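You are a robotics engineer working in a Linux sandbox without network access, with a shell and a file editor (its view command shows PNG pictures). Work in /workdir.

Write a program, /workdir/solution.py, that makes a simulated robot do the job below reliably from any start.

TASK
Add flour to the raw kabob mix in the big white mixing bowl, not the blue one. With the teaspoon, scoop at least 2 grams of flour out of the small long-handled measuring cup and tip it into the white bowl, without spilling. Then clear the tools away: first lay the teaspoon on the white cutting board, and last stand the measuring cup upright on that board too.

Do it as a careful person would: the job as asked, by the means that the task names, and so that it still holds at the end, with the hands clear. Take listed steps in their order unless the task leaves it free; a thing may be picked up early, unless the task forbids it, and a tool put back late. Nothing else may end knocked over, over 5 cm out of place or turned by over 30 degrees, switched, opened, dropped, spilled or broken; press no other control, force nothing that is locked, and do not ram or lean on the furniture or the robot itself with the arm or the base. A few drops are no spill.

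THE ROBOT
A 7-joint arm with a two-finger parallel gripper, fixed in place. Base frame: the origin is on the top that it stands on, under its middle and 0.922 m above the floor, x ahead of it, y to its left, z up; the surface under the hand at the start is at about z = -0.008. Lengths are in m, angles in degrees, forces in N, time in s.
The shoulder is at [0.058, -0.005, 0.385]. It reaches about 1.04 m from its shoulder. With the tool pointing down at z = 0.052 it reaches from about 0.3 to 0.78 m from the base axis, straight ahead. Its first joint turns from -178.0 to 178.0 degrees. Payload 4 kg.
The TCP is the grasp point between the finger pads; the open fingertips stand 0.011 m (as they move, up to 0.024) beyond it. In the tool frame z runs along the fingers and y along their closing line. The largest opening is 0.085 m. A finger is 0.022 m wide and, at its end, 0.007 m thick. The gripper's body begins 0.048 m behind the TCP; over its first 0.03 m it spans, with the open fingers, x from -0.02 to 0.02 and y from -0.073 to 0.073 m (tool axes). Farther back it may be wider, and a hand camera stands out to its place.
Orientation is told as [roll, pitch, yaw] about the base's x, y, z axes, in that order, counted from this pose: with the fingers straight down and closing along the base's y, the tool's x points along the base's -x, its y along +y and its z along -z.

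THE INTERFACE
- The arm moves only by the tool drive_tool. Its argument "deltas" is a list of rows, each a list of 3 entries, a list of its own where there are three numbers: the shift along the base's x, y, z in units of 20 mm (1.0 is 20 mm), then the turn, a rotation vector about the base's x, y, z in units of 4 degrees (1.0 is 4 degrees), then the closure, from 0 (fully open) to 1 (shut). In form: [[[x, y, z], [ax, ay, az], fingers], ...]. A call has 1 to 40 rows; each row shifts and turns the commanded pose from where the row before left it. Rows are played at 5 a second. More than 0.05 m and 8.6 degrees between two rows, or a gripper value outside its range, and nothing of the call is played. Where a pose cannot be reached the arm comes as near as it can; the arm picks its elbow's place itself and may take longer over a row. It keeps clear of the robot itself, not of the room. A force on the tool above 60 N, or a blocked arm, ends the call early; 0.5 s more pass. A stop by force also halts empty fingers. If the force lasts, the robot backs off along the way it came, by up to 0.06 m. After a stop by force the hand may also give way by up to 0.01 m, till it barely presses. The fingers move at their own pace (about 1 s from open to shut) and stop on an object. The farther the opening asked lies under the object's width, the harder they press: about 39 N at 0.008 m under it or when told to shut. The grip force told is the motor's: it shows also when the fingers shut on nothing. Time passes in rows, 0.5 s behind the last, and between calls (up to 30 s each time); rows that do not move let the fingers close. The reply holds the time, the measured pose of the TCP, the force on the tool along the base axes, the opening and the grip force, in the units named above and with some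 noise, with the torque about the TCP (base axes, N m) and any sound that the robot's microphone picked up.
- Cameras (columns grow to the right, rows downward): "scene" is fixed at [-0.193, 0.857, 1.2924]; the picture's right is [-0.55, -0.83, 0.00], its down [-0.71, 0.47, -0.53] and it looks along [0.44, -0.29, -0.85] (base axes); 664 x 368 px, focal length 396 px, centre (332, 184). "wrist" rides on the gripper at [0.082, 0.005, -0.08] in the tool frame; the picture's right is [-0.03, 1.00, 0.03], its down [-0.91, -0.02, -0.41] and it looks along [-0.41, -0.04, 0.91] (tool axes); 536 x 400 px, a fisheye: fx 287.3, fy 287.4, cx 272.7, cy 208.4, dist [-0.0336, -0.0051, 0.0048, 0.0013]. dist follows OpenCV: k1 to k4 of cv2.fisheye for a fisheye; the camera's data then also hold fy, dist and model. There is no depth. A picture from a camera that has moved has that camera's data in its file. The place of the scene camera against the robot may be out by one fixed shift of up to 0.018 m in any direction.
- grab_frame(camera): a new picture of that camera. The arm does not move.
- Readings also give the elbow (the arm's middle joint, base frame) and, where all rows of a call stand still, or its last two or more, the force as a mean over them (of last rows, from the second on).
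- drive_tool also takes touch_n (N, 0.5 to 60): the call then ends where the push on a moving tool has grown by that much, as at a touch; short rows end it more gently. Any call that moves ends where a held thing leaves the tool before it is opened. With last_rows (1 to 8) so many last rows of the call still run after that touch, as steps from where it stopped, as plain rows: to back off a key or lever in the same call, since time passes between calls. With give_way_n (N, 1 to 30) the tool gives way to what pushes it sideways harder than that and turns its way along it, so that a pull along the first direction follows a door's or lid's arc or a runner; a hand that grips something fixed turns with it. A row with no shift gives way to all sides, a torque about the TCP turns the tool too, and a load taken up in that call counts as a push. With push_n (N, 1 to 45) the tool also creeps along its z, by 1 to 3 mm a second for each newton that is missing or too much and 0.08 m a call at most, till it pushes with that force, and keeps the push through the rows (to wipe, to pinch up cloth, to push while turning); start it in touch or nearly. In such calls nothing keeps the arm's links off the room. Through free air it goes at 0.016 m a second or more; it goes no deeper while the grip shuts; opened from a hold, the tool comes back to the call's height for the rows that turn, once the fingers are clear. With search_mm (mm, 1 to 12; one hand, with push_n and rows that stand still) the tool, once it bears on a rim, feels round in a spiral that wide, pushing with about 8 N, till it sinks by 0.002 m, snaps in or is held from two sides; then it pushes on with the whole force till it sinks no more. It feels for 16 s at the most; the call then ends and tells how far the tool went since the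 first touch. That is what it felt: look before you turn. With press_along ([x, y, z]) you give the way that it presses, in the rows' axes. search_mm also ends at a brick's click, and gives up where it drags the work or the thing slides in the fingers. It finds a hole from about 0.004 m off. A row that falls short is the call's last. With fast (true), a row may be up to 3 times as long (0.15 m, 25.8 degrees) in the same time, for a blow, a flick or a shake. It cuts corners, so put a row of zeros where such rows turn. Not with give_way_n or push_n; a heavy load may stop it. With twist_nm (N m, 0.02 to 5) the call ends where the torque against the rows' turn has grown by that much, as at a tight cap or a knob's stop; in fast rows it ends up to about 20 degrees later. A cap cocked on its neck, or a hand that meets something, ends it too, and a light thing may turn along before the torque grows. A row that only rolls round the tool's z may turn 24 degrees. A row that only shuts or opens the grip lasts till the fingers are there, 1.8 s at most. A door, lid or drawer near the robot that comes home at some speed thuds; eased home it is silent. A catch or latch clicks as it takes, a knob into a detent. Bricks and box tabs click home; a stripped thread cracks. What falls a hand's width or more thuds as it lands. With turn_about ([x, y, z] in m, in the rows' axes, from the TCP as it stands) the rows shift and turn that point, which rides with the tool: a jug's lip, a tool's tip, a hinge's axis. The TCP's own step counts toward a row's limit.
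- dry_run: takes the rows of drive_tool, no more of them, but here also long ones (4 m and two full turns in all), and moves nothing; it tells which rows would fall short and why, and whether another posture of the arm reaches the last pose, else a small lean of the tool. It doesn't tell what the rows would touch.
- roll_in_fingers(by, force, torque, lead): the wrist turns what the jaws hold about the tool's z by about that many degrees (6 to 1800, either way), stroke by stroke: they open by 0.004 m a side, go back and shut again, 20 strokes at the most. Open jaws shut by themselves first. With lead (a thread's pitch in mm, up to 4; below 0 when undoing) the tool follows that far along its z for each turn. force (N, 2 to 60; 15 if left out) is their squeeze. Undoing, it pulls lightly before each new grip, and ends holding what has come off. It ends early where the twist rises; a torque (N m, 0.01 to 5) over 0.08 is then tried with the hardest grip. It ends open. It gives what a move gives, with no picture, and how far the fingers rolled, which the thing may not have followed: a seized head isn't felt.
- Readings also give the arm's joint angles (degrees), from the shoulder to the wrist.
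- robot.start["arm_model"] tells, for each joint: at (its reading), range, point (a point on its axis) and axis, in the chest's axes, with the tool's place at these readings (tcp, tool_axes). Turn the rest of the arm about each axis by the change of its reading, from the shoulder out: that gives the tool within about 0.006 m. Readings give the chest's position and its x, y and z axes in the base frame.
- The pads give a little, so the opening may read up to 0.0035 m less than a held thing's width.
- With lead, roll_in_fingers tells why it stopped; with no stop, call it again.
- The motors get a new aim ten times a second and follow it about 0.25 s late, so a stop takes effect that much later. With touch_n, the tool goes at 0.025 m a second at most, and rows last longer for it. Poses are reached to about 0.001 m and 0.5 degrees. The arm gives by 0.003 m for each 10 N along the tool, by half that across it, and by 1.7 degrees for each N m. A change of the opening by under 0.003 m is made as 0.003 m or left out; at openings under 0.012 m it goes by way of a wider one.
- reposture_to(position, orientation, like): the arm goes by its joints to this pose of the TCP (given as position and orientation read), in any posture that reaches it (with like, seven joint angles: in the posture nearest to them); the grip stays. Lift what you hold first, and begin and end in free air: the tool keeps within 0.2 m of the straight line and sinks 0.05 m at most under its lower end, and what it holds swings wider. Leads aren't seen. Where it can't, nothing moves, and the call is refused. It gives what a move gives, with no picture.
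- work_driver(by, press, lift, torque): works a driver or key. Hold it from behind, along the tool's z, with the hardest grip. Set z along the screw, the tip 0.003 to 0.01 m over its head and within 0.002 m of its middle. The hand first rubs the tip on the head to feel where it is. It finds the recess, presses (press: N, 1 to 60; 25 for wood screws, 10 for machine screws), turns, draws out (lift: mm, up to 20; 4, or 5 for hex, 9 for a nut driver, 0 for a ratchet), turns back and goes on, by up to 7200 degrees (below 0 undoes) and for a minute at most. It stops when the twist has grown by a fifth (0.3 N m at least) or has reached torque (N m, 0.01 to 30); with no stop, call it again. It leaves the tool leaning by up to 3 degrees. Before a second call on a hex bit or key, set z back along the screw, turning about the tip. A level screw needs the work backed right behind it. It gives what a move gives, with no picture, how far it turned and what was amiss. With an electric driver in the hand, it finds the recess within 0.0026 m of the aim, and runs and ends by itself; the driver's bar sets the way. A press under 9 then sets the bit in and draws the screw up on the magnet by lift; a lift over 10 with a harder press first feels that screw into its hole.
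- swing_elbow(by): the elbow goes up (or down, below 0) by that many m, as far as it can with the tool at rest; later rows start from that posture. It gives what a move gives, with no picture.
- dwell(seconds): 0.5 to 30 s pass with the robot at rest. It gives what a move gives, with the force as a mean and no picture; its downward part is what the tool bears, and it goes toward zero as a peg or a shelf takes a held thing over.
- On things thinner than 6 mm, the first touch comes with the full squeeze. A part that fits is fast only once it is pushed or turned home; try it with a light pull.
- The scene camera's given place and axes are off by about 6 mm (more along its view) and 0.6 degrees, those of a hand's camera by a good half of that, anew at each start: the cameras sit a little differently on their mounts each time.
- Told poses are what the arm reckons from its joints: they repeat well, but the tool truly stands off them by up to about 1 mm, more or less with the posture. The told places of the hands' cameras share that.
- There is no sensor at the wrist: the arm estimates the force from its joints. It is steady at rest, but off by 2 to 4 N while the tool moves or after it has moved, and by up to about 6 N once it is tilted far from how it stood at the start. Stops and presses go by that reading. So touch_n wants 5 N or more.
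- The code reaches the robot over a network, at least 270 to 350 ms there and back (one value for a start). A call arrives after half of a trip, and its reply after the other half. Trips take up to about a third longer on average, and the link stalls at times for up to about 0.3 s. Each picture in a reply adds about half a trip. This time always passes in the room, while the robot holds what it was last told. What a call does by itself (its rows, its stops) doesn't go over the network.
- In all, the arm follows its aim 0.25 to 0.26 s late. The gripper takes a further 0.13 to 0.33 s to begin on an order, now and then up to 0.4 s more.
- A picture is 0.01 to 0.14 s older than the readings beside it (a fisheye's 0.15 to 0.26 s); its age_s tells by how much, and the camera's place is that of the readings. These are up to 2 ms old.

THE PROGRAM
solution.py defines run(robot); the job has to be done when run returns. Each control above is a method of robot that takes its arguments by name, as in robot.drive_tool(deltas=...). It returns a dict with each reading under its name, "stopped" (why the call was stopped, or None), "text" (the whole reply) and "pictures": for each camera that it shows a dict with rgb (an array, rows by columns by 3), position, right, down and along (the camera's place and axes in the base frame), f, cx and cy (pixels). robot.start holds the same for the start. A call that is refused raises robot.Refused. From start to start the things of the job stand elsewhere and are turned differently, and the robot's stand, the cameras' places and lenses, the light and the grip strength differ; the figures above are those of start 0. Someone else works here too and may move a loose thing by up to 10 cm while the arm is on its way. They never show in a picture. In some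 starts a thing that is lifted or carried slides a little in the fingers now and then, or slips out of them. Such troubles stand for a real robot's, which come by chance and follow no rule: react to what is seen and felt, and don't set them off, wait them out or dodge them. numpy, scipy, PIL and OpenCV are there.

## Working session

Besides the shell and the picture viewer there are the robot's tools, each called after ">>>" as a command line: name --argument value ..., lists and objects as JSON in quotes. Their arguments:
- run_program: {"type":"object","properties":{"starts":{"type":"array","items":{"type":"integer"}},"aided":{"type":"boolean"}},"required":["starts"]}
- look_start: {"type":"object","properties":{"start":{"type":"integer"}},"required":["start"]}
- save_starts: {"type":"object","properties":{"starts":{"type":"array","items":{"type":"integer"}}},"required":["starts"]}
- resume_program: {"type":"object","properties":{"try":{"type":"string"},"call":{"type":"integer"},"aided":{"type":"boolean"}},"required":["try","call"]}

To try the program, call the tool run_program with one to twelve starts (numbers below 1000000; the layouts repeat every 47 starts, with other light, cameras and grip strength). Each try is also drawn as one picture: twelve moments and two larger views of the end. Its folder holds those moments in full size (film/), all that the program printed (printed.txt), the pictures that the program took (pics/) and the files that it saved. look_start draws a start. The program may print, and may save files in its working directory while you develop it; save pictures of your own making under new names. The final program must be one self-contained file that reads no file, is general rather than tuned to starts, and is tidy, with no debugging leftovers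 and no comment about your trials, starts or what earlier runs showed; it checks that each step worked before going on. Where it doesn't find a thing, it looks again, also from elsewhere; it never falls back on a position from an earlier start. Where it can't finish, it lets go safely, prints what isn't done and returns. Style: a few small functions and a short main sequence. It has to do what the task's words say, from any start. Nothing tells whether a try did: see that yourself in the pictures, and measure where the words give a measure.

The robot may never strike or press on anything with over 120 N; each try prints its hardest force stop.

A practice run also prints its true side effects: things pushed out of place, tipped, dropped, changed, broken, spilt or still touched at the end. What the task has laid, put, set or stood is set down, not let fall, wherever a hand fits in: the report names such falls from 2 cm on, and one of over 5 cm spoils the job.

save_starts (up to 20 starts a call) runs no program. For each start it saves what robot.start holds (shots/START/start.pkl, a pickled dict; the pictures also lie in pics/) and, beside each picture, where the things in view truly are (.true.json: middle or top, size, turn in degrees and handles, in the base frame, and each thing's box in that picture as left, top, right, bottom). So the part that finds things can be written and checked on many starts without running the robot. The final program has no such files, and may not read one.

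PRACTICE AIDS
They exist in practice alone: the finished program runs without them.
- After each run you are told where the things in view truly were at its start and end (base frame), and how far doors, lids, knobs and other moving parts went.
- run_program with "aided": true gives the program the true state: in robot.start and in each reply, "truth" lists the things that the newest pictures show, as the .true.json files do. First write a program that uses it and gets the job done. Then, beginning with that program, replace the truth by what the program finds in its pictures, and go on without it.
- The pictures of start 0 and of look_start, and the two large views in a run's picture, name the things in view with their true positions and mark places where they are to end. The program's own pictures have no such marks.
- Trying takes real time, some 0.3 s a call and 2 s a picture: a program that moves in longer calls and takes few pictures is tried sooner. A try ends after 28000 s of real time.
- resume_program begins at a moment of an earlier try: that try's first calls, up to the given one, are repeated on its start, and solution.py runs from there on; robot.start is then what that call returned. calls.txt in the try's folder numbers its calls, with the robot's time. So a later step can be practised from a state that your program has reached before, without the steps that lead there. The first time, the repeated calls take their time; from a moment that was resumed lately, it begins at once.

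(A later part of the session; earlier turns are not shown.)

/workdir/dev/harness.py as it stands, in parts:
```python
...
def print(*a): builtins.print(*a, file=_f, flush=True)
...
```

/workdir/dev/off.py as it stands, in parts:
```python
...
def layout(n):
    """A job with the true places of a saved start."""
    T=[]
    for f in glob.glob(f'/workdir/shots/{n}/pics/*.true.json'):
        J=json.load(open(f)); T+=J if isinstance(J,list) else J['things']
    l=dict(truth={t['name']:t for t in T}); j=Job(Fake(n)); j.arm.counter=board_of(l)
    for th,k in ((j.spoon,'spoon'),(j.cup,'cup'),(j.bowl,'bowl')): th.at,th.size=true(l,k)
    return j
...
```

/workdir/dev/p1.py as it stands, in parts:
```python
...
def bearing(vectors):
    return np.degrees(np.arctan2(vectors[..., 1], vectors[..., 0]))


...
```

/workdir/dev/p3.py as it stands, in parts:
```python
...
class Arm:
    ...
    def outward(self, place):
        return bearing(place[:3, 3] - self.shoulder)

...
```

```bash
cd /workdir && cat dev/p3.py
```

```text
# ---------------------------------------------------------------- motion

OPEN = 0.085
# Balls (x, y, z, radius) that enclose the hand and its camera.
HAND = np.array([[0, 0, 0.02, 0.025], [0, 0.04, 0.06, 0.03], [0, -0.04, 0.06, 0.03], [0, 0, 0.11, 0.045],
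                 [0.08, 0, 0.09, 0.03], [0.02, 0, 0.17, 0.07], [0, 0, 0.24, 0.05], [0, 0, 0.31, 0.06]])


def strides(way):
    """The shifts and the turns from each frame of a way to the next."""
    turns = Rotation.from_matrix(way[1:, :3, :3] @ way[:-1, :3, :3].swapaxes(1, 2)).as_rotvec(degrees=True)
    return np.diff(way[:, :3, 3], axis=0), turns


class Arm:
    """Moves the hand within the arm's limits, clear of the furniture and of the things that stand about."""

    def __init__(self, robot):
        model = robot.start["arm_model"]
        joints = np.array([*model["point"][1::2], model["tcp"]])
        self.links = norm(np.diff(joints, axis=0), axis=1)
        self.shoulder = joints[0] + robot.start["chest position"]
        self.robot, self.reading, self.opening = robot, robot.start, OPEN
        self.aim, self.counter, self.obstacles = self.hand, None, []

    @property
    def hand(self):
        roll, pitch, yaw = self.reading["orientation"]
        return frame(*self.reading["position"], yaw + 180, -pitch, -roll)

    @property
    def gap(self):
        return self.reading["finger_gap"]

    @property
    def height(self):
        return self.aim[2, 3] - self.counter[2, 3]

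    @property
    def cruise(self):
        """The height at which the hand, and the load in it when it is shut, pass over all that stands on the counter."""
        return 0.21 if self.opening else 0.27

    def outward(self, place):
        return bearing(place[:3, 3] - self.shoulder)

    def polar(self, hands, by_wrist=True):
        """Radius, swing and height of the wrist (or the fingers) from the shoulder, and the hand's twist, pitch and roll."""
        place = hands[..., :3, 3] + hands[..., :3, 2] * self.links[2] * by_wrist - self.shoulder
        angles = wrap(bearing(hands[..., 0]) - bearing(place)), -np.degrees(np.arcsin(hands[..., 2, 0])), bearing(hands[..., 2, 2:0:-1])
        return norm(place[..., :2], axis=-1), bearing(place), place[..., 2], *angles

    def between(self, first, last, count, by_wrist=True):
        """The way from one hand frame to another that leads the wrist (or the fingers) round the shoulder."""
        ends = zip(self.polar(first, by_wrist), self.polar(last, by_wrist))
        radius, swing, height, *angles = (np.linspace(*pair, count + 1, axis=-1) for pair in ends)
        return frame(*self.shoulder, swing) @ frame(radius, 0, height, *angles) @ frame(z=-self.links[2] * by_wrist)

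    def posture(self, hands):
        """The seven joint angles with the elbow up."""
        (upper, fore, _), (radius, swing, height, *_) = self.links, self.polar(hands)
        elbow = np.arccos(np.clip((radius ** 2 + height ** 2 - upper ** 2 - fore ** 2) / (2 * upper * fore), -1, 1))
        lift = np.degrees(np.arctan2(radius, height) - np.arctan2(fore * np.sin(elbow), upper + fore * np.cos(elbow)))
        rest = inv(frame(heading=swing, pitch=lift + np.degrees(elbow))) @ hands @ frame(pitch=180)
        roll = wrap(2 * bearing(rest[..., 2])) / 2
        rest = frame(heading=-roll) @ rest
        bend, twist = bearing(rest[..., [2, 0], 2]), bearing(rest[..., 1, [1, 0]])
        return np.array([swing, lift, 0 * swing, np.degrees(elbow), -roll, bend, -twist])

    def strain(self, ways):
        """By how many degrees each way (a row of hand frames) brings the wrist too near straight or twists it too far."""
        *_, bend, twist = self.posture(ways)
        return np.maximum(10 - bend.min(-1), 0) + np.maximum(abs(twist).max(-1) - 150, 0)

    def clearance(self, points):
        """How far the points are from the things that stand about."""
        nearest = np.ones(points.shape[:-1])
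        for top in (top for thing in self.obstacles if thing.at is not None for top in thing.points()[::2]):
            nearest = np.minimum(nearest, norm(np.maximum(points - top, [-np.inf, -np.inf, 0]), axis=-1))
        return nearest

    def room(self, hands):
        """The least margin that each hand frame leaves, with a degree of joint travel counted as some mm."""
        radius, swing, height, twist, _, _ = self.polar(hands)
        span, bend = np.hypot(radius, height), self.posture(hands)[5]
        margins = [self.links[:2].sum() - 0.004 - span, span - 0.26,
                   (91 - abs(swing)) * 0.003, (114 - abs(bend)) * 0.003, (160 - abs(twist)) * 0.001]
        balls = apply(hands, HAND[:, :3])
        along, back, up = np.moveaxis(apply(inv(self.counter), balls), -1, 0)
        cupboards, sill = 0.09 - back + 0.4 * (0.47 - up), 0.85 - along
        return np.min(margins + [(gap - HAND[:, 3]).min(-1) for gap in (up, cupboards, sill, self.clearance(balls))], 0)

    def best(self, ways, cost, per_strain=0.0003):
        """The index of the way that is cheap, has room and strains the wrist little."""
        room = self.room(ways).min(1) if len(ways) else np.zeros(1)
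        if room.max() <= 0:
            raise Trouble("the hand has no room")
        cost = np.ravel(cost) - np.minimum(room, 0.025) + per_strain * self.strain(ways)
        return np.argmin(np.where(room > 0, cost, np.inf))

    def drive(self, *hands, shift=0.03, turn=6, **touch):
        """Goes through the hand frames in strides of that size. Returns whether a touch that was asked for ended it."""
        way = [self.aim]
        for hand in hands:
            whole = 10 * norm(strides(self.between(way[-1], hand, 10)), axis=-1).max(1)
            way += list(self.between(way[-1], hand, int(max(whole / [shift, turn])) + 1)[1:])
        for first in range(0, len(way) - 1, 40):
            part = np.array(way[first:first + 41])
            rows = [[(move / 0.02).tolist(), (swivel / 4).tolist(), 1 - self.opening / OPEN] for move, swivel in zip(*strides(part))]
            self.reading, self.aim = self.robot.drive_tool(deltas=rows, **touch), part[-1]
            stopped = self.reading["stopped"]
            if stopped or norm(self.hand[:3, 3] - self.aim[:3, 3]) > 0.006 or abs(self.hand - self.aim).max() > 0.06:
                self.aim = self.hand
                if touch and stopped and "force" in stopped:
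                    return True
                raise Trouble(stopped or "the arm fell short")
        return False

    def aloft(self, hand):
        """The hand frame lifted to the cruising height, and drawn in as far as reach and cupboards need."""
        inward, = choices(np.arange(0, 0.25, 0.01))
        share, (x, y, _) = np.linspace(0.25, 1, 4), -unit(self.outward(hand))
        ways = frame(inward * x * share, inward * y * share, max(self.counter[2, 3] + self.cruise - hand[2, 3], 0) * share) @ hand
        return ways[np.argmax(np.minimum(self.room(ways), 0.015).sum(1) - 0.05 * inward[:, 0]), -1]

    def rise(self):
        if self.height < self.cruise - 0.02:
            self.drive(self.aloft(self.aim))

    def travel(self, hand):
        """Goes up, across into the elbow-up posture, and down to the hand frame."""
        self.rise()
        above = self.aloft(hand)
        _, swing, _, twist, pitch, roll = map(float, self.polar(above))
        try:
            self.reading = self.robot.reposture_to(position=above[:3, 3].tolist(), orientation=[-roll, -pitch, wrap(swing + twist + 180)],
                                                   like=self.posture(above).tolist())
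        except self.robot.Refused:
            self.drive(above)
        else:
            self.aim = self.hand if self.reading["stopped"] else above
            if self.reading["stopped"]:
                raise Trouble(self.reading["stopped"])
        if not np.allclose(above, hand):
            self.drive(hand)

    def lower(self, hand):
        """Goes down till it feels the surface. Returns how far over the hand frame that was."""
        for _ in range(3):
            if not self.drive(frame(z=-0.012) @ hand, shift=0.002, touch_n=7):
                raise Trouble("no surface was felt")
            if self.hand[2, 3] < hand[2, 3] + 0.004:
                break
        return self.hand[2, 3] - hand[2, 3]

    def grip(self, opening):
        self.opening = min(opening, OPEN)
        self.reading = self.robot.drive_tool(deltas=[[[0, 0, 0], [0, 0, 0], 1 - self.opening / OPEN]] * 2)

    def outline(self):
        """Corner points of the fingertips and of the links behind them."""
        half = self.gap / 2
        tip = [(half - 0.002, -0.025), (half + 0.01, -0.025), (half - 0.002, 0.02), (half + 0.016, 0.02)]
        links = [(half - 0.004, 0.012), (half + 0.02, 0.012), (0, 0.05), (0.078, 0.055), (0, 0.09), (0.078, 0.09)]
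        return [apply(self.hand, [[x, side * y, z] for x in (-width, width) for y, z in corners])
                for side in (1, -1) for width, corners in ((0.013, tip), (0.021, links))]
```

```bash
cd /workdir && cat dev/p4.py
```

```text
# ---------------------------------------------------------------- the job

LEAST_GRAMS, AMPLE_GRAMS = 2.0, 3.5
BOARD_TOP = frame(z=0.011)
APPROACH = frame(z=np.array([0.06, 0]))
# Where the counter is looked at (board axes), from how far, and with what turn, lean and tilt of the camera.
SURVEY = [(0.08, -0.02, 0.42, 70, -10, 0), (0.36, -0.04, 0.33, 45, 0, 22), (0.42, -0.22, 0.33, 25, 15, -22),
          (0.50, -0.02, 0.33, -10, -25, 0), (0.45, -0.16, 0.33, -45, 0, 22), (0.75, -0.10, 0.42, -60, -10, -10)]
# The spoon's tip through the cup: mm ahead of the cup's axis, mm over its foot, and the spoon's pitch.
SCOOP = np.array([[-3, 62, 58], [-4, 25, 60], [-3, 4, 60], [10, 4, 49], [23, 4, 39], [26, 15, 30], [28, 30, 17],
                  [28, 48, 2], [20, 66, -5]])


class Thing:
    """A thing's outline, the headings and the blur at which to look for it, and how it was last seen to lie."""

    def __init__(self, name, shape, headings, blur):
        self.name, self.shape, self.headings, self.blur = name, shape, headings, blur
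        self.at, self.size, self.roll, self.lost = None, 1.0, 0.0, True

    def points(self):
        return apply(self.at, np.concatenate(self.shape) * self.size)


def spoon_grips(lean, roll=0, heading=0):
    """Hand frames, in the spoon's axes, that pinch the handle with the fingertips' rear corners on the counter."""
    return frame(-0.009, 0, 0, heading, 0, roll) @ frame(-0.011, pitch=-lean) @ frame(0.011, 0, 0.0235)


class Job:
    def __init__(self, robot):
        self.robot, self.arm = robot, Arm(robot)
        self.spoon = Thing("teaspoon", SPOON, range(0, 360, 3), 0.75)
        self.cup = Thing("measuring cup", CUP, range(0, 360, 3), 1.0)
        self.bowl = Thing("white bowl", BOWL, [0], 2.5)
        self.arm.obstacles = [self.cup, self.bowl]
        self.eye, = apply(inv(self.arm.hand), [robot.start["pictures"]["wrist"]["position"]])
        self.mount, self.board = np.eye(4), None
        self.held = self.hold = self.taken_from = None
        self.grams, self.spoon_is_full = 0.0, False

    # Looking

    def snap(self, load_hidden=True):
        hidden = self.arm.outline()
        if self.held:
            self.held.at = self.arm.hand @ inv(self.hold)
            if load_hidden:
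                hidden.append(np.concatenate([self.held.points() + 0.006 * unit(angle) for angle in range(0, 360, 90)]))
        return View(self.robot.grab_frame(camera="wrist")["pictures"]["wrist"], self.mount, hidden)

    def look_at(self, place, distance, turn, lean=0, tilt=0):
        """A view of the place, from as near to that side as the hand can get."""
        turns, leans, tilts = choices(range(-120, 121, 15), range(-30, 31, 5), range(-30, 31, 10))
        hands = (frame(*place[:3, 3], self.arm.outward(place), lean + leans, tilt + tilts)
                 @ frame(0, 0, distance, turn + turns, -12) @ frame(*-self.eye))
        with suppress(Trouble):
            self.arm.travel(hands[self.arm.best(hands, abs(turns) * 0.0002 + np.hypot(leans, tilts) * 0.001), 0])
        return self.snap()

    def scan(self):
        return [self.look_at(self.arm.counter @ frame(x, y), *how) for x, y, *how in SURVEY]

    def survey(self):
        """Finds the board, learns the counter's height and the camera's mount, and looks for the things beside the board."""
        for swing in (0, 20, -40):
            if swing:
                self.arm.drive(frame(heading=swing) @ self.arm.aim)
            scene = View(self.robot.grab_frame(camera="scene")["pictures"]["scene"])
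            board = find_board([scene, self.snap()] if swing else [scene], (frame(), (-1.2, 1.2), (-1.2, 1.2)))
            if board is not None:
                break
        else:
            raise Trouble("the cutting board is not to be seen")
        self.arm.counter = board
        views = self.scan()
        self.mount, height = calibrate(views, grid(board, (0.24, 0.7), (-0.4, 0.15), 0.001))
        for view in views:
            view.camera = view.told @ self.mount
        closer = find_board(views[:1], (board @ frame(z=height) @ BOARD_TOP, (-0.4, 0.4), (-0.4, 0.4)))
        self.arm.counter = board @ frame(z=height) if closer is None else closer @ inv(BOARD_TOP)
        for thing in (self.bowl, self.cup, self.spoon):
            self.spot(thing, views)

    def spot(self, thing, views):
        """Searches the views for the thing on the counter and, if it has left its place, on the board too."""
        zones = [(self.arm.counter, (0.22, 0.9 if thing is self.bowl else 0.75), (-0.42, 0.16))]
        if thing.at is not None:
            zones.append((self.arm.counter @ BOARD_TOP, (-0.2, 0.22), (-0.16, 0.12)))
        spread = np.array([0.002, 0.002, 0, 2 * (thing is not self.bowl), 0, 0, 0.012]) * max(thing.blur, 1)
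        found = [fit(views, thing.shape, at, 1.0, spread, thing.blur)
                 for zone in zones for at in search(views, thing.shape, zone, thing.headings, thing.blur)]
        score, at, size = max(found, key=lambda result: result[0])
        seen = score > 0.2 and not (thing is self.bowl and is_blue(views, apply(at, np.concatenate(BOWL))))
        if seen:
            thing.at, thing.size, thing.lost = at, size, False
        return seen

    def seek(self, thing):
        """Looks for the thing from three sides of its last place, and then all over the counter."""
        if thing.at is not None:
            last = frame(*thing.at[:2, 3], self.arm.counter[2, 3], self.arm.outward(thing.at))
            if self.spot(thing, [self.look_at(last @ frame(y=0.08 * side), 0.36, 30 * side, 0, 15 * side) for side in (1, 0, -1)]):
                return
        if not self.spot(thing, self.scan()):
            raise Trouble(f"the {thing.name} is not to be seen")

    def check(self, thing, view):
        """Whether the thing is seen about where it is thought to be. If so, its frame is made more exact."""
        spread = [0.003, 0.003, 0, 2, 0, 10, 0.015] if thing is self.spoon else [0.004 * thing.blur] * 2 + [0] * 5
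        shape = thing.shape[:2] if thing is self.cup else thing.shape
        score, at, size = fit([view], shape, thing.at, thing.size, spread, max(thing.blur, 1))
        seen = score > (0.11 if thing is self.spoon else 0.22)
        if seen:
            thing.at, thing.size, thing.roll = frame(*at[:3, 3], bearing(at[:, 0])), size, np.degrees(at[2, 1])
        return seen

    def insist(self, thing):
        thing.lost = not self.check(thing, self.snap())
        if thing.lost:
            raise Trouble(f"the {thing.name} is not where it was")

    def check_hold(self):
        """Sees how the spoon sits in the fingers now. Returns the view."""
        self.check_gap()
        view, spread = self.snap(load_hidden=False), [0.007, 0.001, 0.0007, 1, 1.2, 2, 0]
        score, at, _ = fit([view], [np.concatenate(SPOON[:2])], self.spoon.at, self.spoon.size, spread, 1)
        if score > 0.17:
            self.spoon.at, self.hold = at, inv(at) @ self.arm.hand
        return view

    def see_board(self):
        top = self.arm.counter @ BOARD_TOP
        self.board = Board(top, [self.look_at(top @ frame(x, -0.07), 0.34, -15) for x in (-0.08, 0.1)])

    # Taking and putting down

    def check_gap(self):
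        if self.arm.gap < 0.002:
            raise Trouble("the fingers are empty")

    def reach_for(self, thing, grip):
        """Brings the open hand over the thing, looks again, and returns the hand frame for the grip."""
        self.arm.travel(APPROACH[0] @ thing.at @ grip)
        self.insist(thing)
        return thing.at @ grip

    def lift(self, thing):
        """Shuts the fingers on the thing, if it is still between them, and lifts it."""
        self.insist(thing)
        self.arm.grip(0)
        self.check_gap()
        hold = inv(thing.at) @ self.arm.hand
        self.held, self.hold, self.taken_from = thing, hold @ frame(y=inv(hold)[1, 3]), thing.at
        self.arm.obstacles = [other for other in (self.cup, self.bowl) if other is not thing]
        self.arm.drive(APPROACH[0] @ self.arm.aim, shift=0.008)
        self.check_gap()

    def carry(self, hand):
        """Takes the load to the hand frame low over the counter if that way is free, and else up and across."""
        arm, way = self.arm, self.arm.between(self.arm.aim, hand, 12, by_wrist=False)[1:]
        load = apply(way @ inv(self.hold), np.concatenate(self.held.shape) * [1, 1, 0])
        if arm.room(way).min() > 0 and arm.clearance(load).min() > 0.01 and arm.strain(way) < 10:
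            arm.drive(*way, shift=0.02)
        else:
            arm.travel(hand)
        self.check_gap()

    def let_go(self):
        """Opens the fingers a little, draws them straight up if they are low, and opens them wide."""
        self.arm.grip(self.arm.gap + 0.014)
        self.held, self.spoon_is_full, self.arm.obstacles = None, False, [self.cup, self.bowl]
        self.arm.drive(frame(z=np.clip(0.11 - self.arm.height, 0, 0.06)) @ self.arm.aim, shift=0.012)
        self.arm.grip(OPEN)

    def put_down(self, place, on_board=False):
        """Sets the held thing down by feel, draws the fingers up and sees that it stays there."""
        thing, hand = self.held, place @ self.hold
        self.carry(APPROACH[0] @ hand)
        if on_board and not self.board.is_unchanged(self.snap()):
            self.board = None
            raise Trouble("the board is not as it was")
        self.arm.lower(hand)
        thing.at = place
        self.let_go()
        if not self.check(thing, self.snap()):
            self.seek(thing)
        if norm(thing.at[:3, 3] - place[:3, 3]) > 0.025:
            raise Trouble(f"the {thing.name} did not stay where it was put")

    def level_spoon(self, grip):
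        """Presses lightly on the flat end of the handle, so that a spoon that lies rolled comes to lie level."""
        press = self.spoon.at @ frame(-0.04, 0, 0.004) @ grip
        if abs(self.spoon.roll) > 6 and self.arm.room(press) > 0:
            self.arm.grip(0.003)
            self.arm.drive(frame(z=0.014) @ press, shift=0.012)
            self.arm.lower(press)
            self.arm.opening = 0.05
            self.arm.drive(frame(z=0.03) @ press, APPROACH[0] @ self.spoon.at @ grip, shift=0.016)
            self.insist(self.spoon)

    def take_spoon(self):
        """Takes the spoon from behind with a leaning hand or, where the arm cannot do that, in any way."""
        lean, roll, heading = choices(range(4, 41, 4), (0, -4, 4, -10, 10), (0, 180))
        grips, awkward = spoon_grips(lean, roll, heading), (lean < 24) | (abs(roll) > 4) | (heading > 0)
        cost = 0.2 * awkward + 0.001 * abs(lean - np.where(awkward, 16, 32)) + 0.003 * abs(roll)
        grip = grips[self.arm.best(APPROACH @ self.spoon.at @ grips, cost), 0]
        self.reach_for(self.spoon, grip)
        self.level_spoon(grip)
        self.arm.grip(0.024)
        self.arm.drive(frame(z=0.018) @ self.spoon.at @ grip, shift=0.012)
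        if self.arm.lower(self.spoon.at @ grip) > 0.005:
            raise Trouble("the fingers came down on something")
        self.arm.drive(frame(z=0.0007) @ self.arm.aim)
        self.lift(self.spoon)

    def spoon_is_well_held(self):
        """Whether the fingers hold the handle from behind, at the right place and by its edges."""
        off = self.hold @ inv(spoon_grips(32))
        return abs(off[0, 3]) < 0.012 and abs(off[:3, :3] - np.eye(3)).max() < 0.25 and self.arm.gap > 0.004

    def turn_spoon(self):
        """Lays the held spoon on a clear part of the counter, so that it can be taken from behind."""
        x, y, heading = choices(np.arange(0.3, 0.62, 0.03), np.arange(-0.3, 0.1, 0.03), range(0, 360, 15))
        places = self.arm.counter @ frame(x, y, 0, heading)
        line = apply(places[:, 0], [[along, 0, 0] for along in np.linspace(-0.07, 0.07, 5)])
        along, back, _ = np.moveaxis(apply(inv(self.arm.counter), line), -1, 0)
        board, edge, stand = along - 0.24, np.maximum(along - 0.32, back + 0.16), norm(line, axis=-1) - 0.25
        clear = np.min([self.arm.clearance(line) - 0.02, board, edge, stand], (0, 2))
        cost = 0.03 * norm(places[:, 0, :3, 3] - self.arm.aim[:3, 3], axis=1) - 2 * np.minimum(clear, 0.03)
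        places, cost = places[clear > 0], cost[clear > 0]
        ways = np.concatenate([APPROACH @ places @ self.hold, APPROACH @ places @ spoon_grips(32)], 1)
        self.put_down(places[self.arm.best(ways, cost), 0])

    # Spooning

    def tip(self):
        """The hand's frame in the axes of the spoon's tip."""
        return frame(-0.07 * self.spoon.size, 0, -0.011) @ self.hold

    def scoop(self):
        """Draws the spoon through the flour and lifts it out level."""
        arm = self.arm
        turn, roll, swing = choices(range(-140, 141, 10), (0, 8, 16, 24), (0, 25))
        x, z, pitch = (np.interp(np.linspace(0, 8, 33), range(9), column) for column in SCOOP.T)
        steep, side = np.clip(pitch / 35, 0, 1), np.sign(turn)
        tips = (frame(heading=arm.outward(self.cup.at) - bearing(self.cup.at[:, 0]) + turn - side * swing * (1 - steep))
                @ frame(x * self.cup.size / 1000, 0, z / 1000, 0, pitch) @ frame(z=-0.003, roll=-side * roll * steep) @ frame(z=0.003))
        tips = tips[arm.best(self.cup.at @ tips[:, ::4] @ self.tip(), roll * 0.0015 + swing * 0.0002, per_strain=0.001)]
        arm.travel(self.cup.at @ tips[0] @ self.tip())
        self.check_hold()
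        if not self.spoon_is_well_held():
            raise Trouble("the spoon has slid in the fingers")
        self.insist(self.cup)
        hands = self.cup.at @ tips @ self.tip()
        if arm.drive(*hands[:5], shift=0.005, touch_n=8):
            raise Trouble("the spoon met something")
        arm.drive(*hands[5:], shift=0.005, turn=2.5)
        self.spoon_is_full = True

    def way_to_pour(self):
        """Hand frames that carry the level spoon over the bowl, and those that then tip it."""
        arm, out = self.arm, self.arm.outward(self.bowl.at)
        turn, roll, swing, short = choices(range(-140, 141, 20), (0, 30, -30, 60, -60), (0, 40, -40, 80, -80), (0, 0.03))
        share = np.linspace(0, 1, 9)
        height = np.interp(share, [0, 0.25, 0.6, 1], [0.165, 0.15, 0.105, 0.095])
        pour = (frame(*self.bowl.at[:3, 3], out)
                @ frame(-short, 0, height, turn + swing * share, share * (83 - roll ** 2 / 225) - 5, roll * share) @ self.tip())
        raised = frame(z=pour[0, 0, 2, 3] - arm.aim[2, 3]) @ arm.aim
        carry = arm.between(raised, pour[:, 0], 6)[:, 1:]
        cost = abs(roll) * 0.0002 + abs(swing) * 0.0001 + short * 0.3 + abs(arm.polar(pour[:, :1])[3] - arm.polar(raised)[3]) * 0.0001
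        pour = pour[arm.best(np.concatenate([carry, pour], 1), cost, per_strain=0.001)]
        return [raised, pour[0]], pour

    def pour(self):
        """Carries the flour to the bowl, tips it in and counts what has left the spoon there."""
        carry, pour = self.way_to_pour()
        self.arm.drive(*carry, shift=0.014, turn=4)
        view, aimed_at = self.check_hold(), self.bowl.at
        if not self.check(self.bowl, view):
            self.arm.drive(self.arm.aloft(self.arm.aim), shift=0.014)
            self.spot(self.bowl, [view, self.snap()])
            raise Trouble("the white bowl is not where it was")
        if norm(self.bowl.at[:3, 3] - aimed_at[:3, 3]) < 0.012:
            full = self.heap_colours(view)
            self.arm.drive(*pour[1:], shift=0.012, turn=5)
            self.arm.drive(*pour[-2::-1])
            self.check_gap()
            self.grams += weigh(full, self.heap_colours(self.snap()))
            self.spoon_is_full = False

    def heap_colours(self, view):
        return view.colours(grid(self.spoon.at @ frame(z=0.016), (0.015, 0.08), (-0.018, 0.018), 0.0005))[0]

    # The steps

    def add_flour(self):
        for _ in range(16):
            if not self.held:
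                self.take_spoon()
            elif self.spoon_is_full:
                self.pour()
            elif self.grams >= AMPLE_GRAMS:
                break
            elif self.spoon_is_well_held():
                self.scoop()
            else:
                self.turn_spoon()
        if self.grams < LEAST_GRAMS or self.spoon_is_full:
            raise Trouble("the spoon brings up too little")

    def lay_spoon(self):
        """Lays the spoon on bare board, toward the far end, which leaves the near end to the cup."""
        if not self.held:
            self.take_spoon()
        x, y, heading = choices(np.arange(-0.18, 0.14, 0.01), np.arange(-0.14, 0, 0.01), range(0, 360, 10))
        places = self.board.top @ frame(x, y, 0, heading)
        with_fingers = np.r_[np.concatenate(SPOON)[::4], [[-0.015, 0.02, 0], [-0.015, -0.02, 0]]]
        clear = self.board.depth(self.board.bare, apply(places[:, 0], with_fingers)).min(1)
        cost = 0.1 * x[:, 0] - 3 * np.minimum(clear, 0.022)
        places, cost = places[clear > 0], cost[clear > 0]
        self.put_down(places[self.arm.best(APPROACH @ places @ self.hold, cost), 0], on_board=True)
        self.board = None

    def plan_cup(self, grips):
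        """The grip and the place on the board that leave most room round the cup's foot, its handle and the fingers."""
        board = self.board
        x, y, heading = choices(np.arange(-0.14, 0.14, 0.02), np.arange(-0.14, -0.06, 0.006), range(0, 360, 15))
        places = board.top @ frame(x, y, 0, heading)
        clear = (board.depth(board.bare, apply(places[:, 0], [[0, 0, 0], [0.06, 0, 0], [0.095, 0, 0]])) - [0.03, 0.005, 0]).min(1)
        places, clear = places[clear > 0], clear[clear > 0]
        spot, grip = np.indices((len(places), len(grips))).reshape(2, -1)
        hands = places[spot] @ grips[grip]
        fingers = board.depth(board.open, apply(hands[:, 0], [[0, 0.042, -0.01], [0, -0.042, -0.01]])).min(1) - 0.006
        cost = 0.05 * norm(hands[:, 0, :2, 2], axis=1) - 3 * np.minimum(clear[spot], 0.018) - 2 * np.minimum(fingers, 0.012)
        best = self.arm.best(hands if self.held else np.concatenate([self.cup.at @ grips[grip], hands], 1), cost)
        return grips[grip[best], 0], places[spot[best], 0]

    def stand_cup(self):
        if not self.held:
            side, heading, lean = choices((0, 180), (0, -22, 22, -45, 45), range(-24, 25, 6))
            hand = self.reach_for(self.cup, self.plan_cup(frame(0, 0, 0.028, side + heading, lean))[0])
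            if self.arm.drive(frame(z=0.04) @ hand, hand, shift=0.005, touch_n=8):
                raise Trouble("the fingers came down on something")
            self.lift(self.cup)
        self.put_down(self.plan_cup(self.hold[None, None])[1], on_board=True)

    def get_ready(self):
        """Frees the hand unless it holds something, and looks for whatever is not known to be in its place."""
        if self.held:
            self.arm.grip(0)
            self.held.at, self.held.lost = self.arm.hand @ inv(self.hold), self.arm.gap < 0.002
        if not self.held or self.held.lost:
            self.let_go()
        for thing in (self.spoon, self.cup, self.bowl):
            if thing.lost:
                self.seek(thing)
        if not self.board:
            self.see_board()

    def attempt(self, step):
        """Does a step, anew after each trouble. Returns whether it worked in the end."""
        for _ in range(10):
            try:
                if step != self.survey:
                    self.get_ready()
                step()
                return True
            except Trouble as trouble:
                print("Trouble:", trouble)
        return False

    def withdraw(self):
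        """Puts back what is still held and lifts the hand clear."""
        with suppress(Trouble):
            if self.held:
                self.put_down(self.taken_from)
            if self.arm.counter is not None:
                self.arm.rise()


def run(robot):
    job = Job(robot)
    steps = {"finding the things": job.survey, "adding the flour": job.add_flour,
             "laying the teaspoon on the board": job.lay_spoon, "standing the cup on the board": job.stand_cup}
    for number, step in enumerate(steps.values()):
        if not job.attempt(step):
            print("Not done:", ", ".join(list(steps)[number:]))
            break
    job.withdraw()
```

```bash
cd /workdir && cat dev/harness.py && cat dev/dry.py && cat dev/sm.sh && cat dev/off.py
```

```text
# ---- development harness
import builtins, pickle, time, traceback, sys
np.set_printoptions(precision=3, suppress=True, linewidth=200)
_f = open('dbg.txt', 'w'); _log = []; _T = {}; _J = []; _last = []
_N = {'teaspoon': 'teaspoon', 'measuring cup': 'measuring cup of flour', 'white bowl': 'mixing bowl'}
def print(*a): builtins.print(*a, file=_f, flush=True)
def _true(thing):
    t = _T.get(_N[thing.name])
    if t is None: return None, 1
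    s = t['size'][0] / (.252 if 'bowl' in thing.name else .14)
    return frame(*t['centre'][:2], t['centre'][2] - t['size'][2] / 2, t['yaw']) @ frame(-.0345 * s * ('cup' in thing.name)), s
def _err(thing):
    F, s = _true(thing)
    if thing.at is None: return None
    if F is None: return (inv(_J[0].arm.counter) @ thing.at)[:2, 3], round(float(thing.size), 3)
    e = inv(F) @ thing.at
    return (e[:3, 3] * 1000).round(1).tolist(), round(float(bearing(e[:, 0])), 1), round(float(thing.size - s), 3)
def _wrap(owner, name, after):
    f = getattr(owner, name) if owner else globals()[name]
    def g(*a, **k):
        r = f(*a, **k); q = after(r, *a, **k)
        return r if q is None else q
    setattr(owner, name, g) if owner else globals().__setitem__(name, g)
def _stack(): return [s.name for s in traceback.extract_stack() if hasattr(Job, s.name) and s.name != 'snap']
def _snap(v, j, **k):
    _J[:] = [j]; st = _stack()
    _log.append(dict(tag='/'.join(st[-3:]), stack=st, pic=v.picture, hand=j.arm.hand, gap=j.arm.gap, truth=dict(_T), mount=j.mount, counter=j.arm.counter, clear=np.packbits(v.clear > 0),
                     held=j.held and j.held.name, hold=j.hold, est={t.name: (t.at, t.size) for t in (j.spoon, j.cup, j.bowl)}))
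    print('#%d' % (len(_log) - 1), _log[-1]['tag'], j.arm.reading['time_s'], np.round(j.arm.reading['joint angles']).astype(int), j.arm.gap)
def _seen(what):
    def after(r, j, thing, *a, **k):
        print('   ', what, thing.name, bool(r), np.round(sorted(_last)[::-1][:3], 2), _err(thing), round(float(thing.roll))); _last.clear()
        F, s = _true(thing)
        if OVERRIDE and F is not None and (not r or norm((inv(F) @ thing.at)[:2, 3]) > 0.008):
            far = thing.at is None or norm((inv(F) @ thing.at)[:2, 3]) > 0.012
            if what == 'check' and far:
                if r: print('    !!! FALSE YES')
                return False
            print('    !!! OVERRIDE'); thing.at, thing.size, thing.lost = F, s, False
            return True
    return after
def _hold(r, j):
    t = _T.get('teaspoon'); off = j.hold @ inv(spoon_grips(32))
    print('    hold', np.round(_last, 2), (off[:3, 3] * 1000).round(1), Rotation.from_matrix(off[:3, :3]).as_euler('ZYX', degrees=True).round(1),
          t and ((apply(inv(j.spoon.at), [t['centre']])[0] - [0, 0, .007]) * 1000).round(1), t and round(t['tilt'] - np.degrees(np.arccos(j.spoon.at[2, 2])), 1)); _last.clear()
_wrap(Job, 'snap', _snap); _wrap(Job, 'spot', _seen('spot')); _wrap(Job, 'check', _seen('check')); _wrap(Job, 'check_hold', _hold)
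_wrap(None, 'fit', lambda r, *a, **k: _last.append(float(r[0])))
_wrap(None, 'calibrate', lambda r, *a: print('    calib', (r[0][:3, 3] * 1000).round(1), round(r[1], 4), _T and _T['cutting board']['foot_top_z'][0]))
_wrap(None, 'weigh', lambda r, *a: print('    weigh', round(float(r), 2)))
_wrap(Board, 'is_unchanged', lambda r, b, v: print('    unchanged', round((plain(v, b.points)[1] & b.bare).sum() / max(1, (plain(v, b.points)[0] & b.bare).sum()), 2), b.bare.sum()))
_wrap(Arm, 'lower', lambda r, *a: print('    lower', round(r * 1000, 1)))
_wrap(Arm, 'best', lambda r, a, ways, *b, **k: None if _stack()[-1] == 'look_at' else print('    best', _stack()[-1], 'room', int(a.room(ways[r]).min() * 1000), a.posture(ways[r])[4:, [0, -1]].T.round().tolist()))
_wrap(Job, 'survey', lambda r, j: print('    board', _T and ((apply(inv(j.arm.counter), [_T['cutting board']['centre']])[0] * 1000).round(), round(float(bearing(j.arm.counter[:, 0])) - _T['cutting board']['yaw'], 1))))
class _Robot:
    def __init__(s, r): s.r = r; s.start = r.start; s.Refused = r.Refused; s.note(r.start)
    def note(s, r): _T.update({t['name']: t for t in r.get('truth') or [] if t['name'] in (*_N.values(), 'cutting board')})
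    def __getattr__(s, n):
        def g(**k):
            try: r = getattr(s.r, n)(**k)
            except s.Refused as e: print('    REFUSED', n, e); raise
            s.note(r)
            if r.get('stopped') and 'as was asked' not in r['stopped']: print('    STOPPED', n, r['stopped'], r.get('joint angles'))
            for l in r['text'].split('\n'):
                if 'reach' in l or 'sound' in l or 'hear' in l: print('    TEXT', n, l[:200], r.get('joint angles'))
            return r
        return g
_run = run
def run(robot):
    try: _run(_Robot(robot))
    except Exception: print(traceback.format_exc()); builtins.print('EXCEPTION')
    finally:
        pickle.dump(_log, open('log.pkl', 'wb')); print('END', _J and _J[0].arm.reading['time_s'], _J and _J[0].grams)
from off import *
import off, traceback
class FB(Board):
    def __init__(s,top,spoon=None):
        s.top=top; P=grid(np.eye(4),*zip(-s.HALF,s.HALF),s.STEP); x,y=P[...,0],P[...,1]
        s.bare=(x>-.195)&(x<.15)&(y>-.155)&((y<-.065)|((x<-.1)&(y<0)))
        if spoon is not None:
            for p in apply(inv(top),spoon): s.bare&=np.hypot(x-p[0],y-p[1])>.006
        s.open=s.bare|(y<-.14)
    def is_unchanged(s,v): return True
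def dry(n,seed=0,verbose=False):
    j=layout(n); a=j.arm; B=a.counter; out=[]; rng=np.random.default_rng(seed*100+n); worst=[9]
    if seed:
        th=[j.spoon,j.spoon,j.cup,j.bowl][seed%4]; at0=th.at
        for _ in range(200):
            th.at=frame(*(unit(rng.uniform(0,360))*rng.uniform(.05,.1)))@at0
            q=apply(inv(B),th.points()); oth=np.concatenate([t.points() for t in (j.spoon,j.cup,j.bowl) if t is not th])
            if q[:,0].min()>.22 and q[:,0].max()<.95 and np.maximum(q[:,0]-.29,q[:,1]+.17).min()>0 and norm((th.points()[:,None]-oth)[...,:2],axis=-1).min()>.02 and norm(j.cup.at[:2,3]-j.bowl.at[:2,3])>.17 and norm(th.at[:2,3])>.28: break
        else: th.at=at0
    def setp(h):
        hd,p,r=Rotation.from_matrix(h[:3,:3]).as_euler('ZYX',degrees=True)
        a.reading=dict(a.reading,position=h[:3,3],orientation=[-r,-p,hd-180],stopped=None); a.aim=h; return a.reading
    wr=lambda H:(H@frame(z=a.links[2]))[...,:3,3]
    def note(w):
        u,v,z=apply(inv(B),w).T; worst[0]=min(worst[0],np.maximum(.13-v,.5-z).min()-.046)
    def drive(*H,**k):
        for h in H:
            W=a.between(a.aim,h,8); note(wr(W)); sp=norm(wr(W)-a.shoulder,axis=-1)
            if sp.max()>.736 or sp.min()<.245: out.append('REACH:%s:%.3f-%.3f'%([s.name for s in traceback.extract_stack()][-2],sp.min(),sp.max()))
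            setp(h)
        return False
    def rep(position,orientation,like):
        h=frame(*position,orientation[2]+180,-orientation[1],-orientation[0]); w=np.array([wr(x)-a.shoulder for x in (a.aim,h)])
        pol=np.linspace(*np.c_[norm(w[:,:2],axis=1),bearing(w),w[:,2]],12); note(np.array([r*unit(b)+z*UP for r,b,z in pol])+a.shoulder)
        if j.held and 'carry' in [s.name for s in traceback.extract_stack()]: out.append('high')
        if norm(wr(h)-a.shoulder)>.736: out.append('REPREACH')
        return setp(h)
    a.drive=drive; j.robot.reposture_to=rep
    a.lower=lambda h:(setp(h),0)[1]
    a.grip=lambda o:(a.reading.update(finger_gap=max(o,.007)),setattr(a,'opening',o))
    j.snap=lambda **k:None; j.check=lambda *x:True; j.check_hold=lambda:None; j.heap_colours=lambda v:None; off.weigh=lambda *x:4
    def sb():
        top=B@BOARD_TOP; [j.look_at(top@frame(x,-.07),.34,-15) for x in (-.08,.1)]; j.board=FB(top,j.spoon.points())
    j.see_board=sb
    b0=a.best
    def best(ways,cost,**k):
        i=b0(ways,cost,**k); nm=traceback.extract_stack()[-2].name
        if nm!='look_at': out.append('%s:%d'%(nm[:4]+nm[-2:],a.room(ways[i]).min()*1000)+('(q6 %d)'%a.posture(ways[i])[5].min() if a.posture(ways[i])[5].min()<5 else ''))
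        return i
    a.best=best
    for t in (j.spoon,j.cup,j.bowl): t.lost=False
    try:
        j.scan()
        for st in (j.add_flour,j.lay_spoon,j.stand_cup): j.get_ready(); st()
        j.withdraw()
    except Trouble as e: out.append('FAIL %s %s'%([s.name for s in traceback.extract_tb(e.__traceback__)][-3],e))
    print(n,seed,'cupb %.3f'%worst[0],' '.join(out),flush=True)
if __name__=='__main__':
    from multiprocessing import Pool
    cv2.setNumThreads(1)
    with Pool(2) as p: p.starmap(dry,[(n,s) for s in eval(sys.argv[2]) for n in eval(sys.argv[1])],1)
#!/bin/bash
# short summary of dbg logs
for d in /workdir/runs/$1; do echo "== $(basename $d) $(grep -e END $d/dbg.txt | cut -c1-16) w:$(grep weigh $d/dbg.txt | awk '{printf " %s",$2}') low:$(grep lower $d/dbg.txt | awk '{printf " %s",$2}') unch:$(grep unchanged $d/dbg.txt | awk '{printf " %s",$2}') z:$(grep calib $d/dbg.txt | sed 's/.*\]//')"; awk '/^#/{h=$1" "$2} /Trouble|Not done|STOPPED|REFUSED|TEXT|!!!|Error|False|File/{print "  ",h,substr($0,1,170)}' $d/dbg.txt; done
exec(open('/workdir/dev/p1.py').read()+open('/workdir/dev/p2.py').read()+open('/workdir/dev/p3.py').read()+open('/workdir/dev/p4.py').read())
import pickle,glob,sys,time
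np.set_printoptions(precision=3,suppress=True,linewidth=200)
from mont import montage
def load(r): return pickle.load(open((r if '/' in r else '/workdir/runs/'+r)+'/log.pkl','rb'))
def view(l,mount=None):
    v=View(l['pic'],l['mount'] if mount is None else mount); v.clear=np.float32(np.unpackbits(l['clear']).reshape(v.clear.shape)); return v
def true(l,n):
    t=l['truth'][{'spoon':'teaspoon','cup':'measuring cup of flour','bowl':'mixing bowl'}[n]]; s=t['size'][0]/(.252 if n=='bowl' else .14)
    return frame(*t['centre'][:2],t['foot_top_z'][0],t['yaw'])@frame(-.0345*s*(n=='cup')),s
def draw(v,pts,k=1,im=None,col=(0,255,0)):
    im=cv2.resize(v.picture['rgb'],None,fx=k,fy=k,interpolation=cv2.INTER_CUBIC) if im is None else im
    for p in v.project(pts): cv2.circle(im,tuple(int(round((c+.5)*k-.5)) for c in p),1 if k>1 else 0,col,-1)
    return im
def label(im,t): return cv2.putText(np.ascontiguousarray(np.uint8(im)),str(t),(3,13),0,0.45,(255,255,0))
import json
class Fake:
    class Refused(Exception): pass
    def __init__(s,n): s.start=pickle.load(open(f'/workdir/shots/{n}/start.pkl','rb'))
def layout(n):
    """A job with the true places of a saved start."""
    T=[]
    for f in glob.glob(f'/workdir/shots/{n}/pics/*.true.json'):
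        J=json.load(open(f)); T+=J if isinstance(J,list) else J['things']
    l=dict(truth={t['name']:t for t in T}); j=Job(Fake(n)); j.arm.counter=board_of(l)
    for th,k in ((j.spoon,'spoon'),(j.cup,'cup'),(j.bowl,'bowl')): th.at,th.size=true(l,k)
    return j
def board_of(l):
    t=l['truth']['cutting board']; B=frame(*t['centre'][:2],t['foot_top_z'][0],t['yaw'])
    return B@frame(heading=180) if inv(B)[1,3]>0 else B
```

View /workdir/start0/pics/000_scene.png

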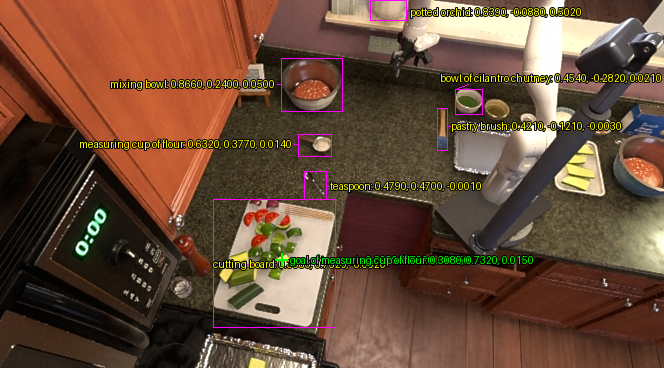

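```bash
cd /workdir/dev && export OMP_NUM_THREADS=1 && time python3 dry.py 'range(36)' '[0]' | sort -n
```

```text
0 0 cupb 0.119 takeon:17 scooop:26 way_ur:47 lay_on:29 planup:9 planup:34
1 0 cupb 0.208 takeon:19 turnon:17 takeon:17 scooop:26 way_ur:14 lay_on:24 planup:5 planup:23
2 0 cupb 0.055 takeon:17(q6 -11) scooop:26 way_ur:32 lay_on:29 planup:10 planup:34
3 0 cupb 0.083 takeon:17 scooop:26 way_ur:28 lay_on:29 planup:9 planup:28
4 0 cupb 0.164 takeon:5 scooop:26 way_ur:44 lay_on:29 planup:9 planup:32
5 0 cupb 0.055 takeon:17(q6 -24) scooop:26 way_ur:23 lay_on:29 planup:7 planup:34
6 0 cupb 0.134 takeon:12(q6 -19) scooop:26 way_ur:37 lay_on:29 planup:9 planup:27
7 0 cupb 0.077 takeon:19 turnon:17 takeon:17 scooop:26 way_ur:40 lay_on:29 planup:10 planup:25
8 0 cupb 0.169 takeon:19 scooop:23 way_ur:31 lay_on:28 planup:7 planup:15
9 0 cupb 0.119 takeon:6 scooop:19 way_ur:25 lay_on:29 planup:9 planup:34
10 0 cupb 0.137 takeon:17 scooop:26 way_ur:25 lay_on:29 planup:9 planup:34
11 0 cupb 0.167 takeon:17(q6 -13) scooop:25 way_ur:46 lay_on:29 planup:9 planup:17
12 0 cupb 0.130 takeon:17 scooop:26 way_ur:42 lay_on:29 planup:9 planup:33
13 0 cupb 0.119 takeon:19(q6 -37) scooop:23 way_ur:34 lay_on:30 planup:9 planup:34
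14 0 cupb 0.071 takeon:0 scooop:26 way_ur:36 lay_on:29 high planup:9 planup:34
15 0 cupb 0.131 takeon:19 turnon:17 takeon:17 scooop:20 way_ur:30 lay_on:29 planup:9 planup:25
16 0 cupb 0.105 takeon:19 scooop:23 way_ur:27 lay_on:30 planup:7 planup:34
17 0 cupb 0.085 takeon:17 scooop:26 way_ur:38 lay_on:29 high planup:9 planup:34
18 0 cupb 0.210 takeon:17 scooop:26 way_ur:37 lay_on:29 planup:5 planup:10
19 0 cupb 0.083 takeon:19 turnon:17 takeon:17 scooop:26 way_ur:41 lay_on:29 planup:9 planup:34
20 0 cupb 0.091 takeon:13 scooop:8 way_ur:28 lay_on:30 planup:9 planup:33
21 0 cupb 0.094 takeon:19 turnon:17 takeon:17 scooop:26 way_ur:24 lay_on:29 planup:9 planup:31
22 0 cupb 0.065 takeon:19 turnon:17 takeon:17 scooop:25 way_ur:28 lay_on:29 planup:9 planup:33
23 0 cupb 0.124 takeon:19 scooop:16 way_ur:34 lay_on:27 planup:9 planup:27
24 0 cupb 0.125 takeon:19 turnon:17 takeon:17 scooop:26 way_ur:25 lay_on:29 planup:9 planup:34
25 0 cupb 0.089 takeon:17 scooop:11 way_ur:25 lay_on:29 planup:7 planup:25
26 0 cupb 0.122 takeon:17 scooop:20 way_ur:44 lay_on:26 planup:9 planup:26
27 0 cupb 0.056 takeon:19 turnon:17 high takeon:17 scooop:3(q6 -7) FAIL way_to_pour the hand has no room
28 0 cupb 0.110 takeon:17 scooop:23 way_ur:27 lay_on:29 planup:10 planup:33
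29 0 cupb 0.099 takeon:17(q6 -24) scooop:26 way_ur:36 lay_on:29 high planup:9 planup:33
30 0 cupb 0.181 takeon:19 turnon:17 takeon:17 scooop:26 way_ur:23 lay_on:29 planup:7 planup:11
31 0 cupb 0.177 takeon:18 scooop:25 way_ur:20 lay_on:27 planup:10 planup:33
32 0 cupb 0.159 takeon:17 scooop:25 way_ur:36 lay_on:29 planup:9 planup:33
33 0 cupb 0.110 takeon:17(q6 -12) scooop:15 way_ur:30 lay_on:29 planup:5 planup:33
34 0 cupb 0.056 takeon:0 scooop:23 way_ur:23 lay_on:30 planup:9 planup:34
35 0 cupb 0.134 takeon:17 scooop:26 way_ur:18 lay_on:29 planup:10 planup:31
real	0m32.223s
user	1m2.498s
sys	0m0.756s
```

View /workdir/shots/27/pics/000_scene.png

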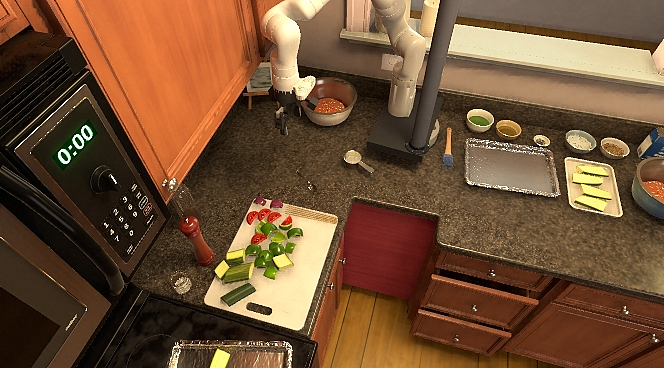

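```bash
cd /workdir/dev && export OMP_NUM_THREADS=1 && cat > t10.py <<'E'
from off import *
for n in range(36):
    j=layout(n); a=j.arm
    print(n,'base',inv(a.counter)[:2,3],round(float(bearing(inv(a.counter)[:,0]))),*[(t.name[:4],round(float(norm((t.at[:3,3]-a.shoulder)[:2])),3),round(float(a.outward(t.at)))) for t in (j.spoon,j.cup,j.bowl)],'board',round(float(norm((a.counter[:3,3]-a.shoulder)[:2])),3),round(float(a.outward(a.counter))),'cup-bowl',round(float(norm(j.cup.at[:2,3]-j.bowl.at[:2,3])),3))
E
python3 t10.py
```

```text
0 base [ 0.3   -0.735] 45 ('teas', 0.635, 48) ('meas', 0.655, 34) ('whit', 0.845, 17) board 0.778 71 cup-bowl 0.288
1 base [ 0.323 -0.857] 39 ('teas', 0.8, 52) ('meas', 0.58, 43) ('whit', 0.717, 19) board 0.902 76 cup-bowl 0.301
2 base [ 0.292 -0.705] 50 ('teas', 0.671, 39) ('meas', 0.591, 21) ('whit', 0.799, 4) board 0.737 67 cup-bowl 0.285
3 base [ 0.335 -0.751] 51 ('teas', 0.554, 40) ('meas', 0.526, 23) ('whit', 0.799, 17) board 0.796 67 cup-bowl 0.279
4 base [ 0.296 -0.783] 49 ('teas', 0.667, 38) ('meas', 0.579, 31) ('whit', 0.698, 9) board 0.813 66 cup-bowl 0.272
5 base [ 0.301 -0.724] 47 ('teas', 0.591, 44) ('meas', 0.722, 31) ('whit', 0.689, 7) board 0.765 70 cup-bowl 0.298
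6 base [ 0.314 -0.75 ] 38 ('teas', 0.622, 55) ('meas', 0.601, 47) ('whit', 0.671, 19) board 0.804 79 cup-bowl 0.313
7 base [ 0.343 -0.716] 39 ('teas', 0.626, 56) ('meas', 0.637, 46) ('whit', 0.786, 27) board 0.787 81 cup-bowl 0.273
8 base [ 0.33  -0.803] 40 ('teas', 0.687, 53) ('meas', 0.61, 45) ('whit', 0.61, 18) board 0.856 76 cup-bowl 0.287
9 base [ 0.315 -0.778] 42 ('teas', 0.768, 47) ('meas', 0.694, 38) ('whit', 0.716, 15) board 0.823 74 cup-bowl 0.284
10 base [ 0.323 -0.768] 47 ('teas', 0.731, 43) ('meas', 0.594, 37) ('whit', 0.674, 12) board 0.809 70 cup-bowl 0.279
11 base [ 0.325 -0.805] 39 ('teas', 0.665, 54) ('meas', 0.642, 42) ('whit', 0.709, 20) board 0.854 77 cup-bowl 0.262
12 base [ 0.313 -0.765] 40 ('teas', 0.75, 53) ('meas', 0.607, 42) ('whit', 0.714, 21) board 0.813 77 cup-bowl 0.261
13 base [ 0.326 -0.732] 47 ('teas', 0.424, 45) ('meas', 0.419, 30) ('whit', 0.578, 9) board 0.78 71 cup-bowl 0.242
14 base [ 0.296 -0.722] 51 ('teas', 0.449, 32) ('meas', 0.651, 28) ('whit', 0.609, 0) board 0.755 66 cup-bowl 0.307
15 base [ 0.35  -0.777] 40 ('teas', 0.641, 55) ('meas', 0.468, 43) ('whit', 0.594, 17) board 0.839 79 cup-bowl 0.265
16 base [ 0.33  -0.774] 42 ('teas', 0.649, 49) ('meas', 0.722, 42) ('whit', 0.823, 21) board 0.829 75 cup-bowl 0.292
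17 base [ 0.323 -0.71 ] 48 ('teas', 0.439, 40) ('meas', 0.631, 33) ('whit', 0.501, 6) board 0.76 71 cup-bowl 0.298
18 base [ 0.329 -0.845] 43 ('teas', 0.749, 50) ('meas', 0.597, 37) ('whit', 0.861, 27) board 0.89 72 cup-bowl 0.292
19 base [ 0.286 -0.753] 42 ('teas', 0.728, 48) ('meas', 0.718, 39) ('whit', 0.744, 18) board 0.786 73 cup-bowl 0.269
20 base [ 0.311 -0.767] 43 ('teas', 0.647, 49) ('meas', 0.706, 40) ('whit', 0.781, 23) board 0.813 73 cup-bowl 0.228
21 base [ 0.302 -0.754] 44 ('teas', 0.719, 48) ('meas', 0.695, 37) ('whit', 0.804, 20) board 0.796 72 cup-bowl 0.251
22 base [ 0.318 -0.73 ] 47 ('teas', 0.641, 48) ('meas', 0.713, 35) ('whit', 0.766, 15) board 0.778 71 cup-bowl 0.256
23 base [ 0.336 -0.765] 42 ('teas', 0.664, 50) ('meas', 0.604, 41) ('whit', 0.641, 21) board 0.818 76 cup-bowl 0.225
24 base [ 0.328 -0.772] 44 ('teas', 0.689, 50) ('meas', 0.685, 33) ('whit', 0.526, 11) board 0.824 73 cup-bowl 0.279
25 base [ 0.306 -0.754] 44 ('teas', 0.544, 43) ('meas', 0.743, 32) ('whit', 0.785, 15) board 0.793 72 cup-bowl 0.231
26 base [ 0.313 -0.737] 39 ('teas', 0.727, 49) ('meas', 0.586, 40) ('whit', 0.705, 23) board 0.792 78 cup-bowl 0.226
27 base [ 0.697 -0.327] 84 ('teas', 0.462, 60) ('meas', 0.276, 70) ('whit', 0.294, 6) board 0.754 76 cup-bowl 0.3
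28 base [ 0.289 -0.746] 47 ('teas', 0.453, 37) ('meas', 0.68, 34) ('whit', 0.741, 10) board 0.78 68 cup-bowl 0.304
29 base [ 0.281 -0.712] 45 ('teas', 0.583, 43) ('meas', 0.58, 37) ('whit', 0.635, 8) board 0.746 71 cup-bowl 0.31
30 base [ 0.304 -0.846] 39 ('teas', 0.758, 50) ('meas', 0.687, 42) ('whit', 0.736, 20) board 0.883 75 cup-bowl 0.281
31 base [ 0.314 -0.755] 40 ('teas', 0.45, 45) ('meas', 0.558, 42) ('whit', 0.547, 17) board 0.803 77 cup-bowl 0.242
32 base [ 0.32  -0.793] 48 ('teas', 0.514, 39) ('meas', 0.64, 31) ('whit', 0.578, 7) board 0.831 68 cup-bowl 0.26
33 base [ 0.314 -0.776] 39 ('teas', 0.663, 52) ('meas', 0.772, 46) ('whit', 0.785, 26) board 0.827 77 cup-bowl 0.261
34 base [ 0.287 -0.73 ] 46 ('teas', 0.579, 47) ('meas', 0.554, 30) ('whit', 0.695, 7) board 0.766 70 cup-bowl 0.29
35 base [ 0.29  -0.777] 47 ('teas', 0.51, 36) ('meas', 0.674, 32) ('whit', 0.693, 5) board 0.806 68 cup-bowl 0.32
```

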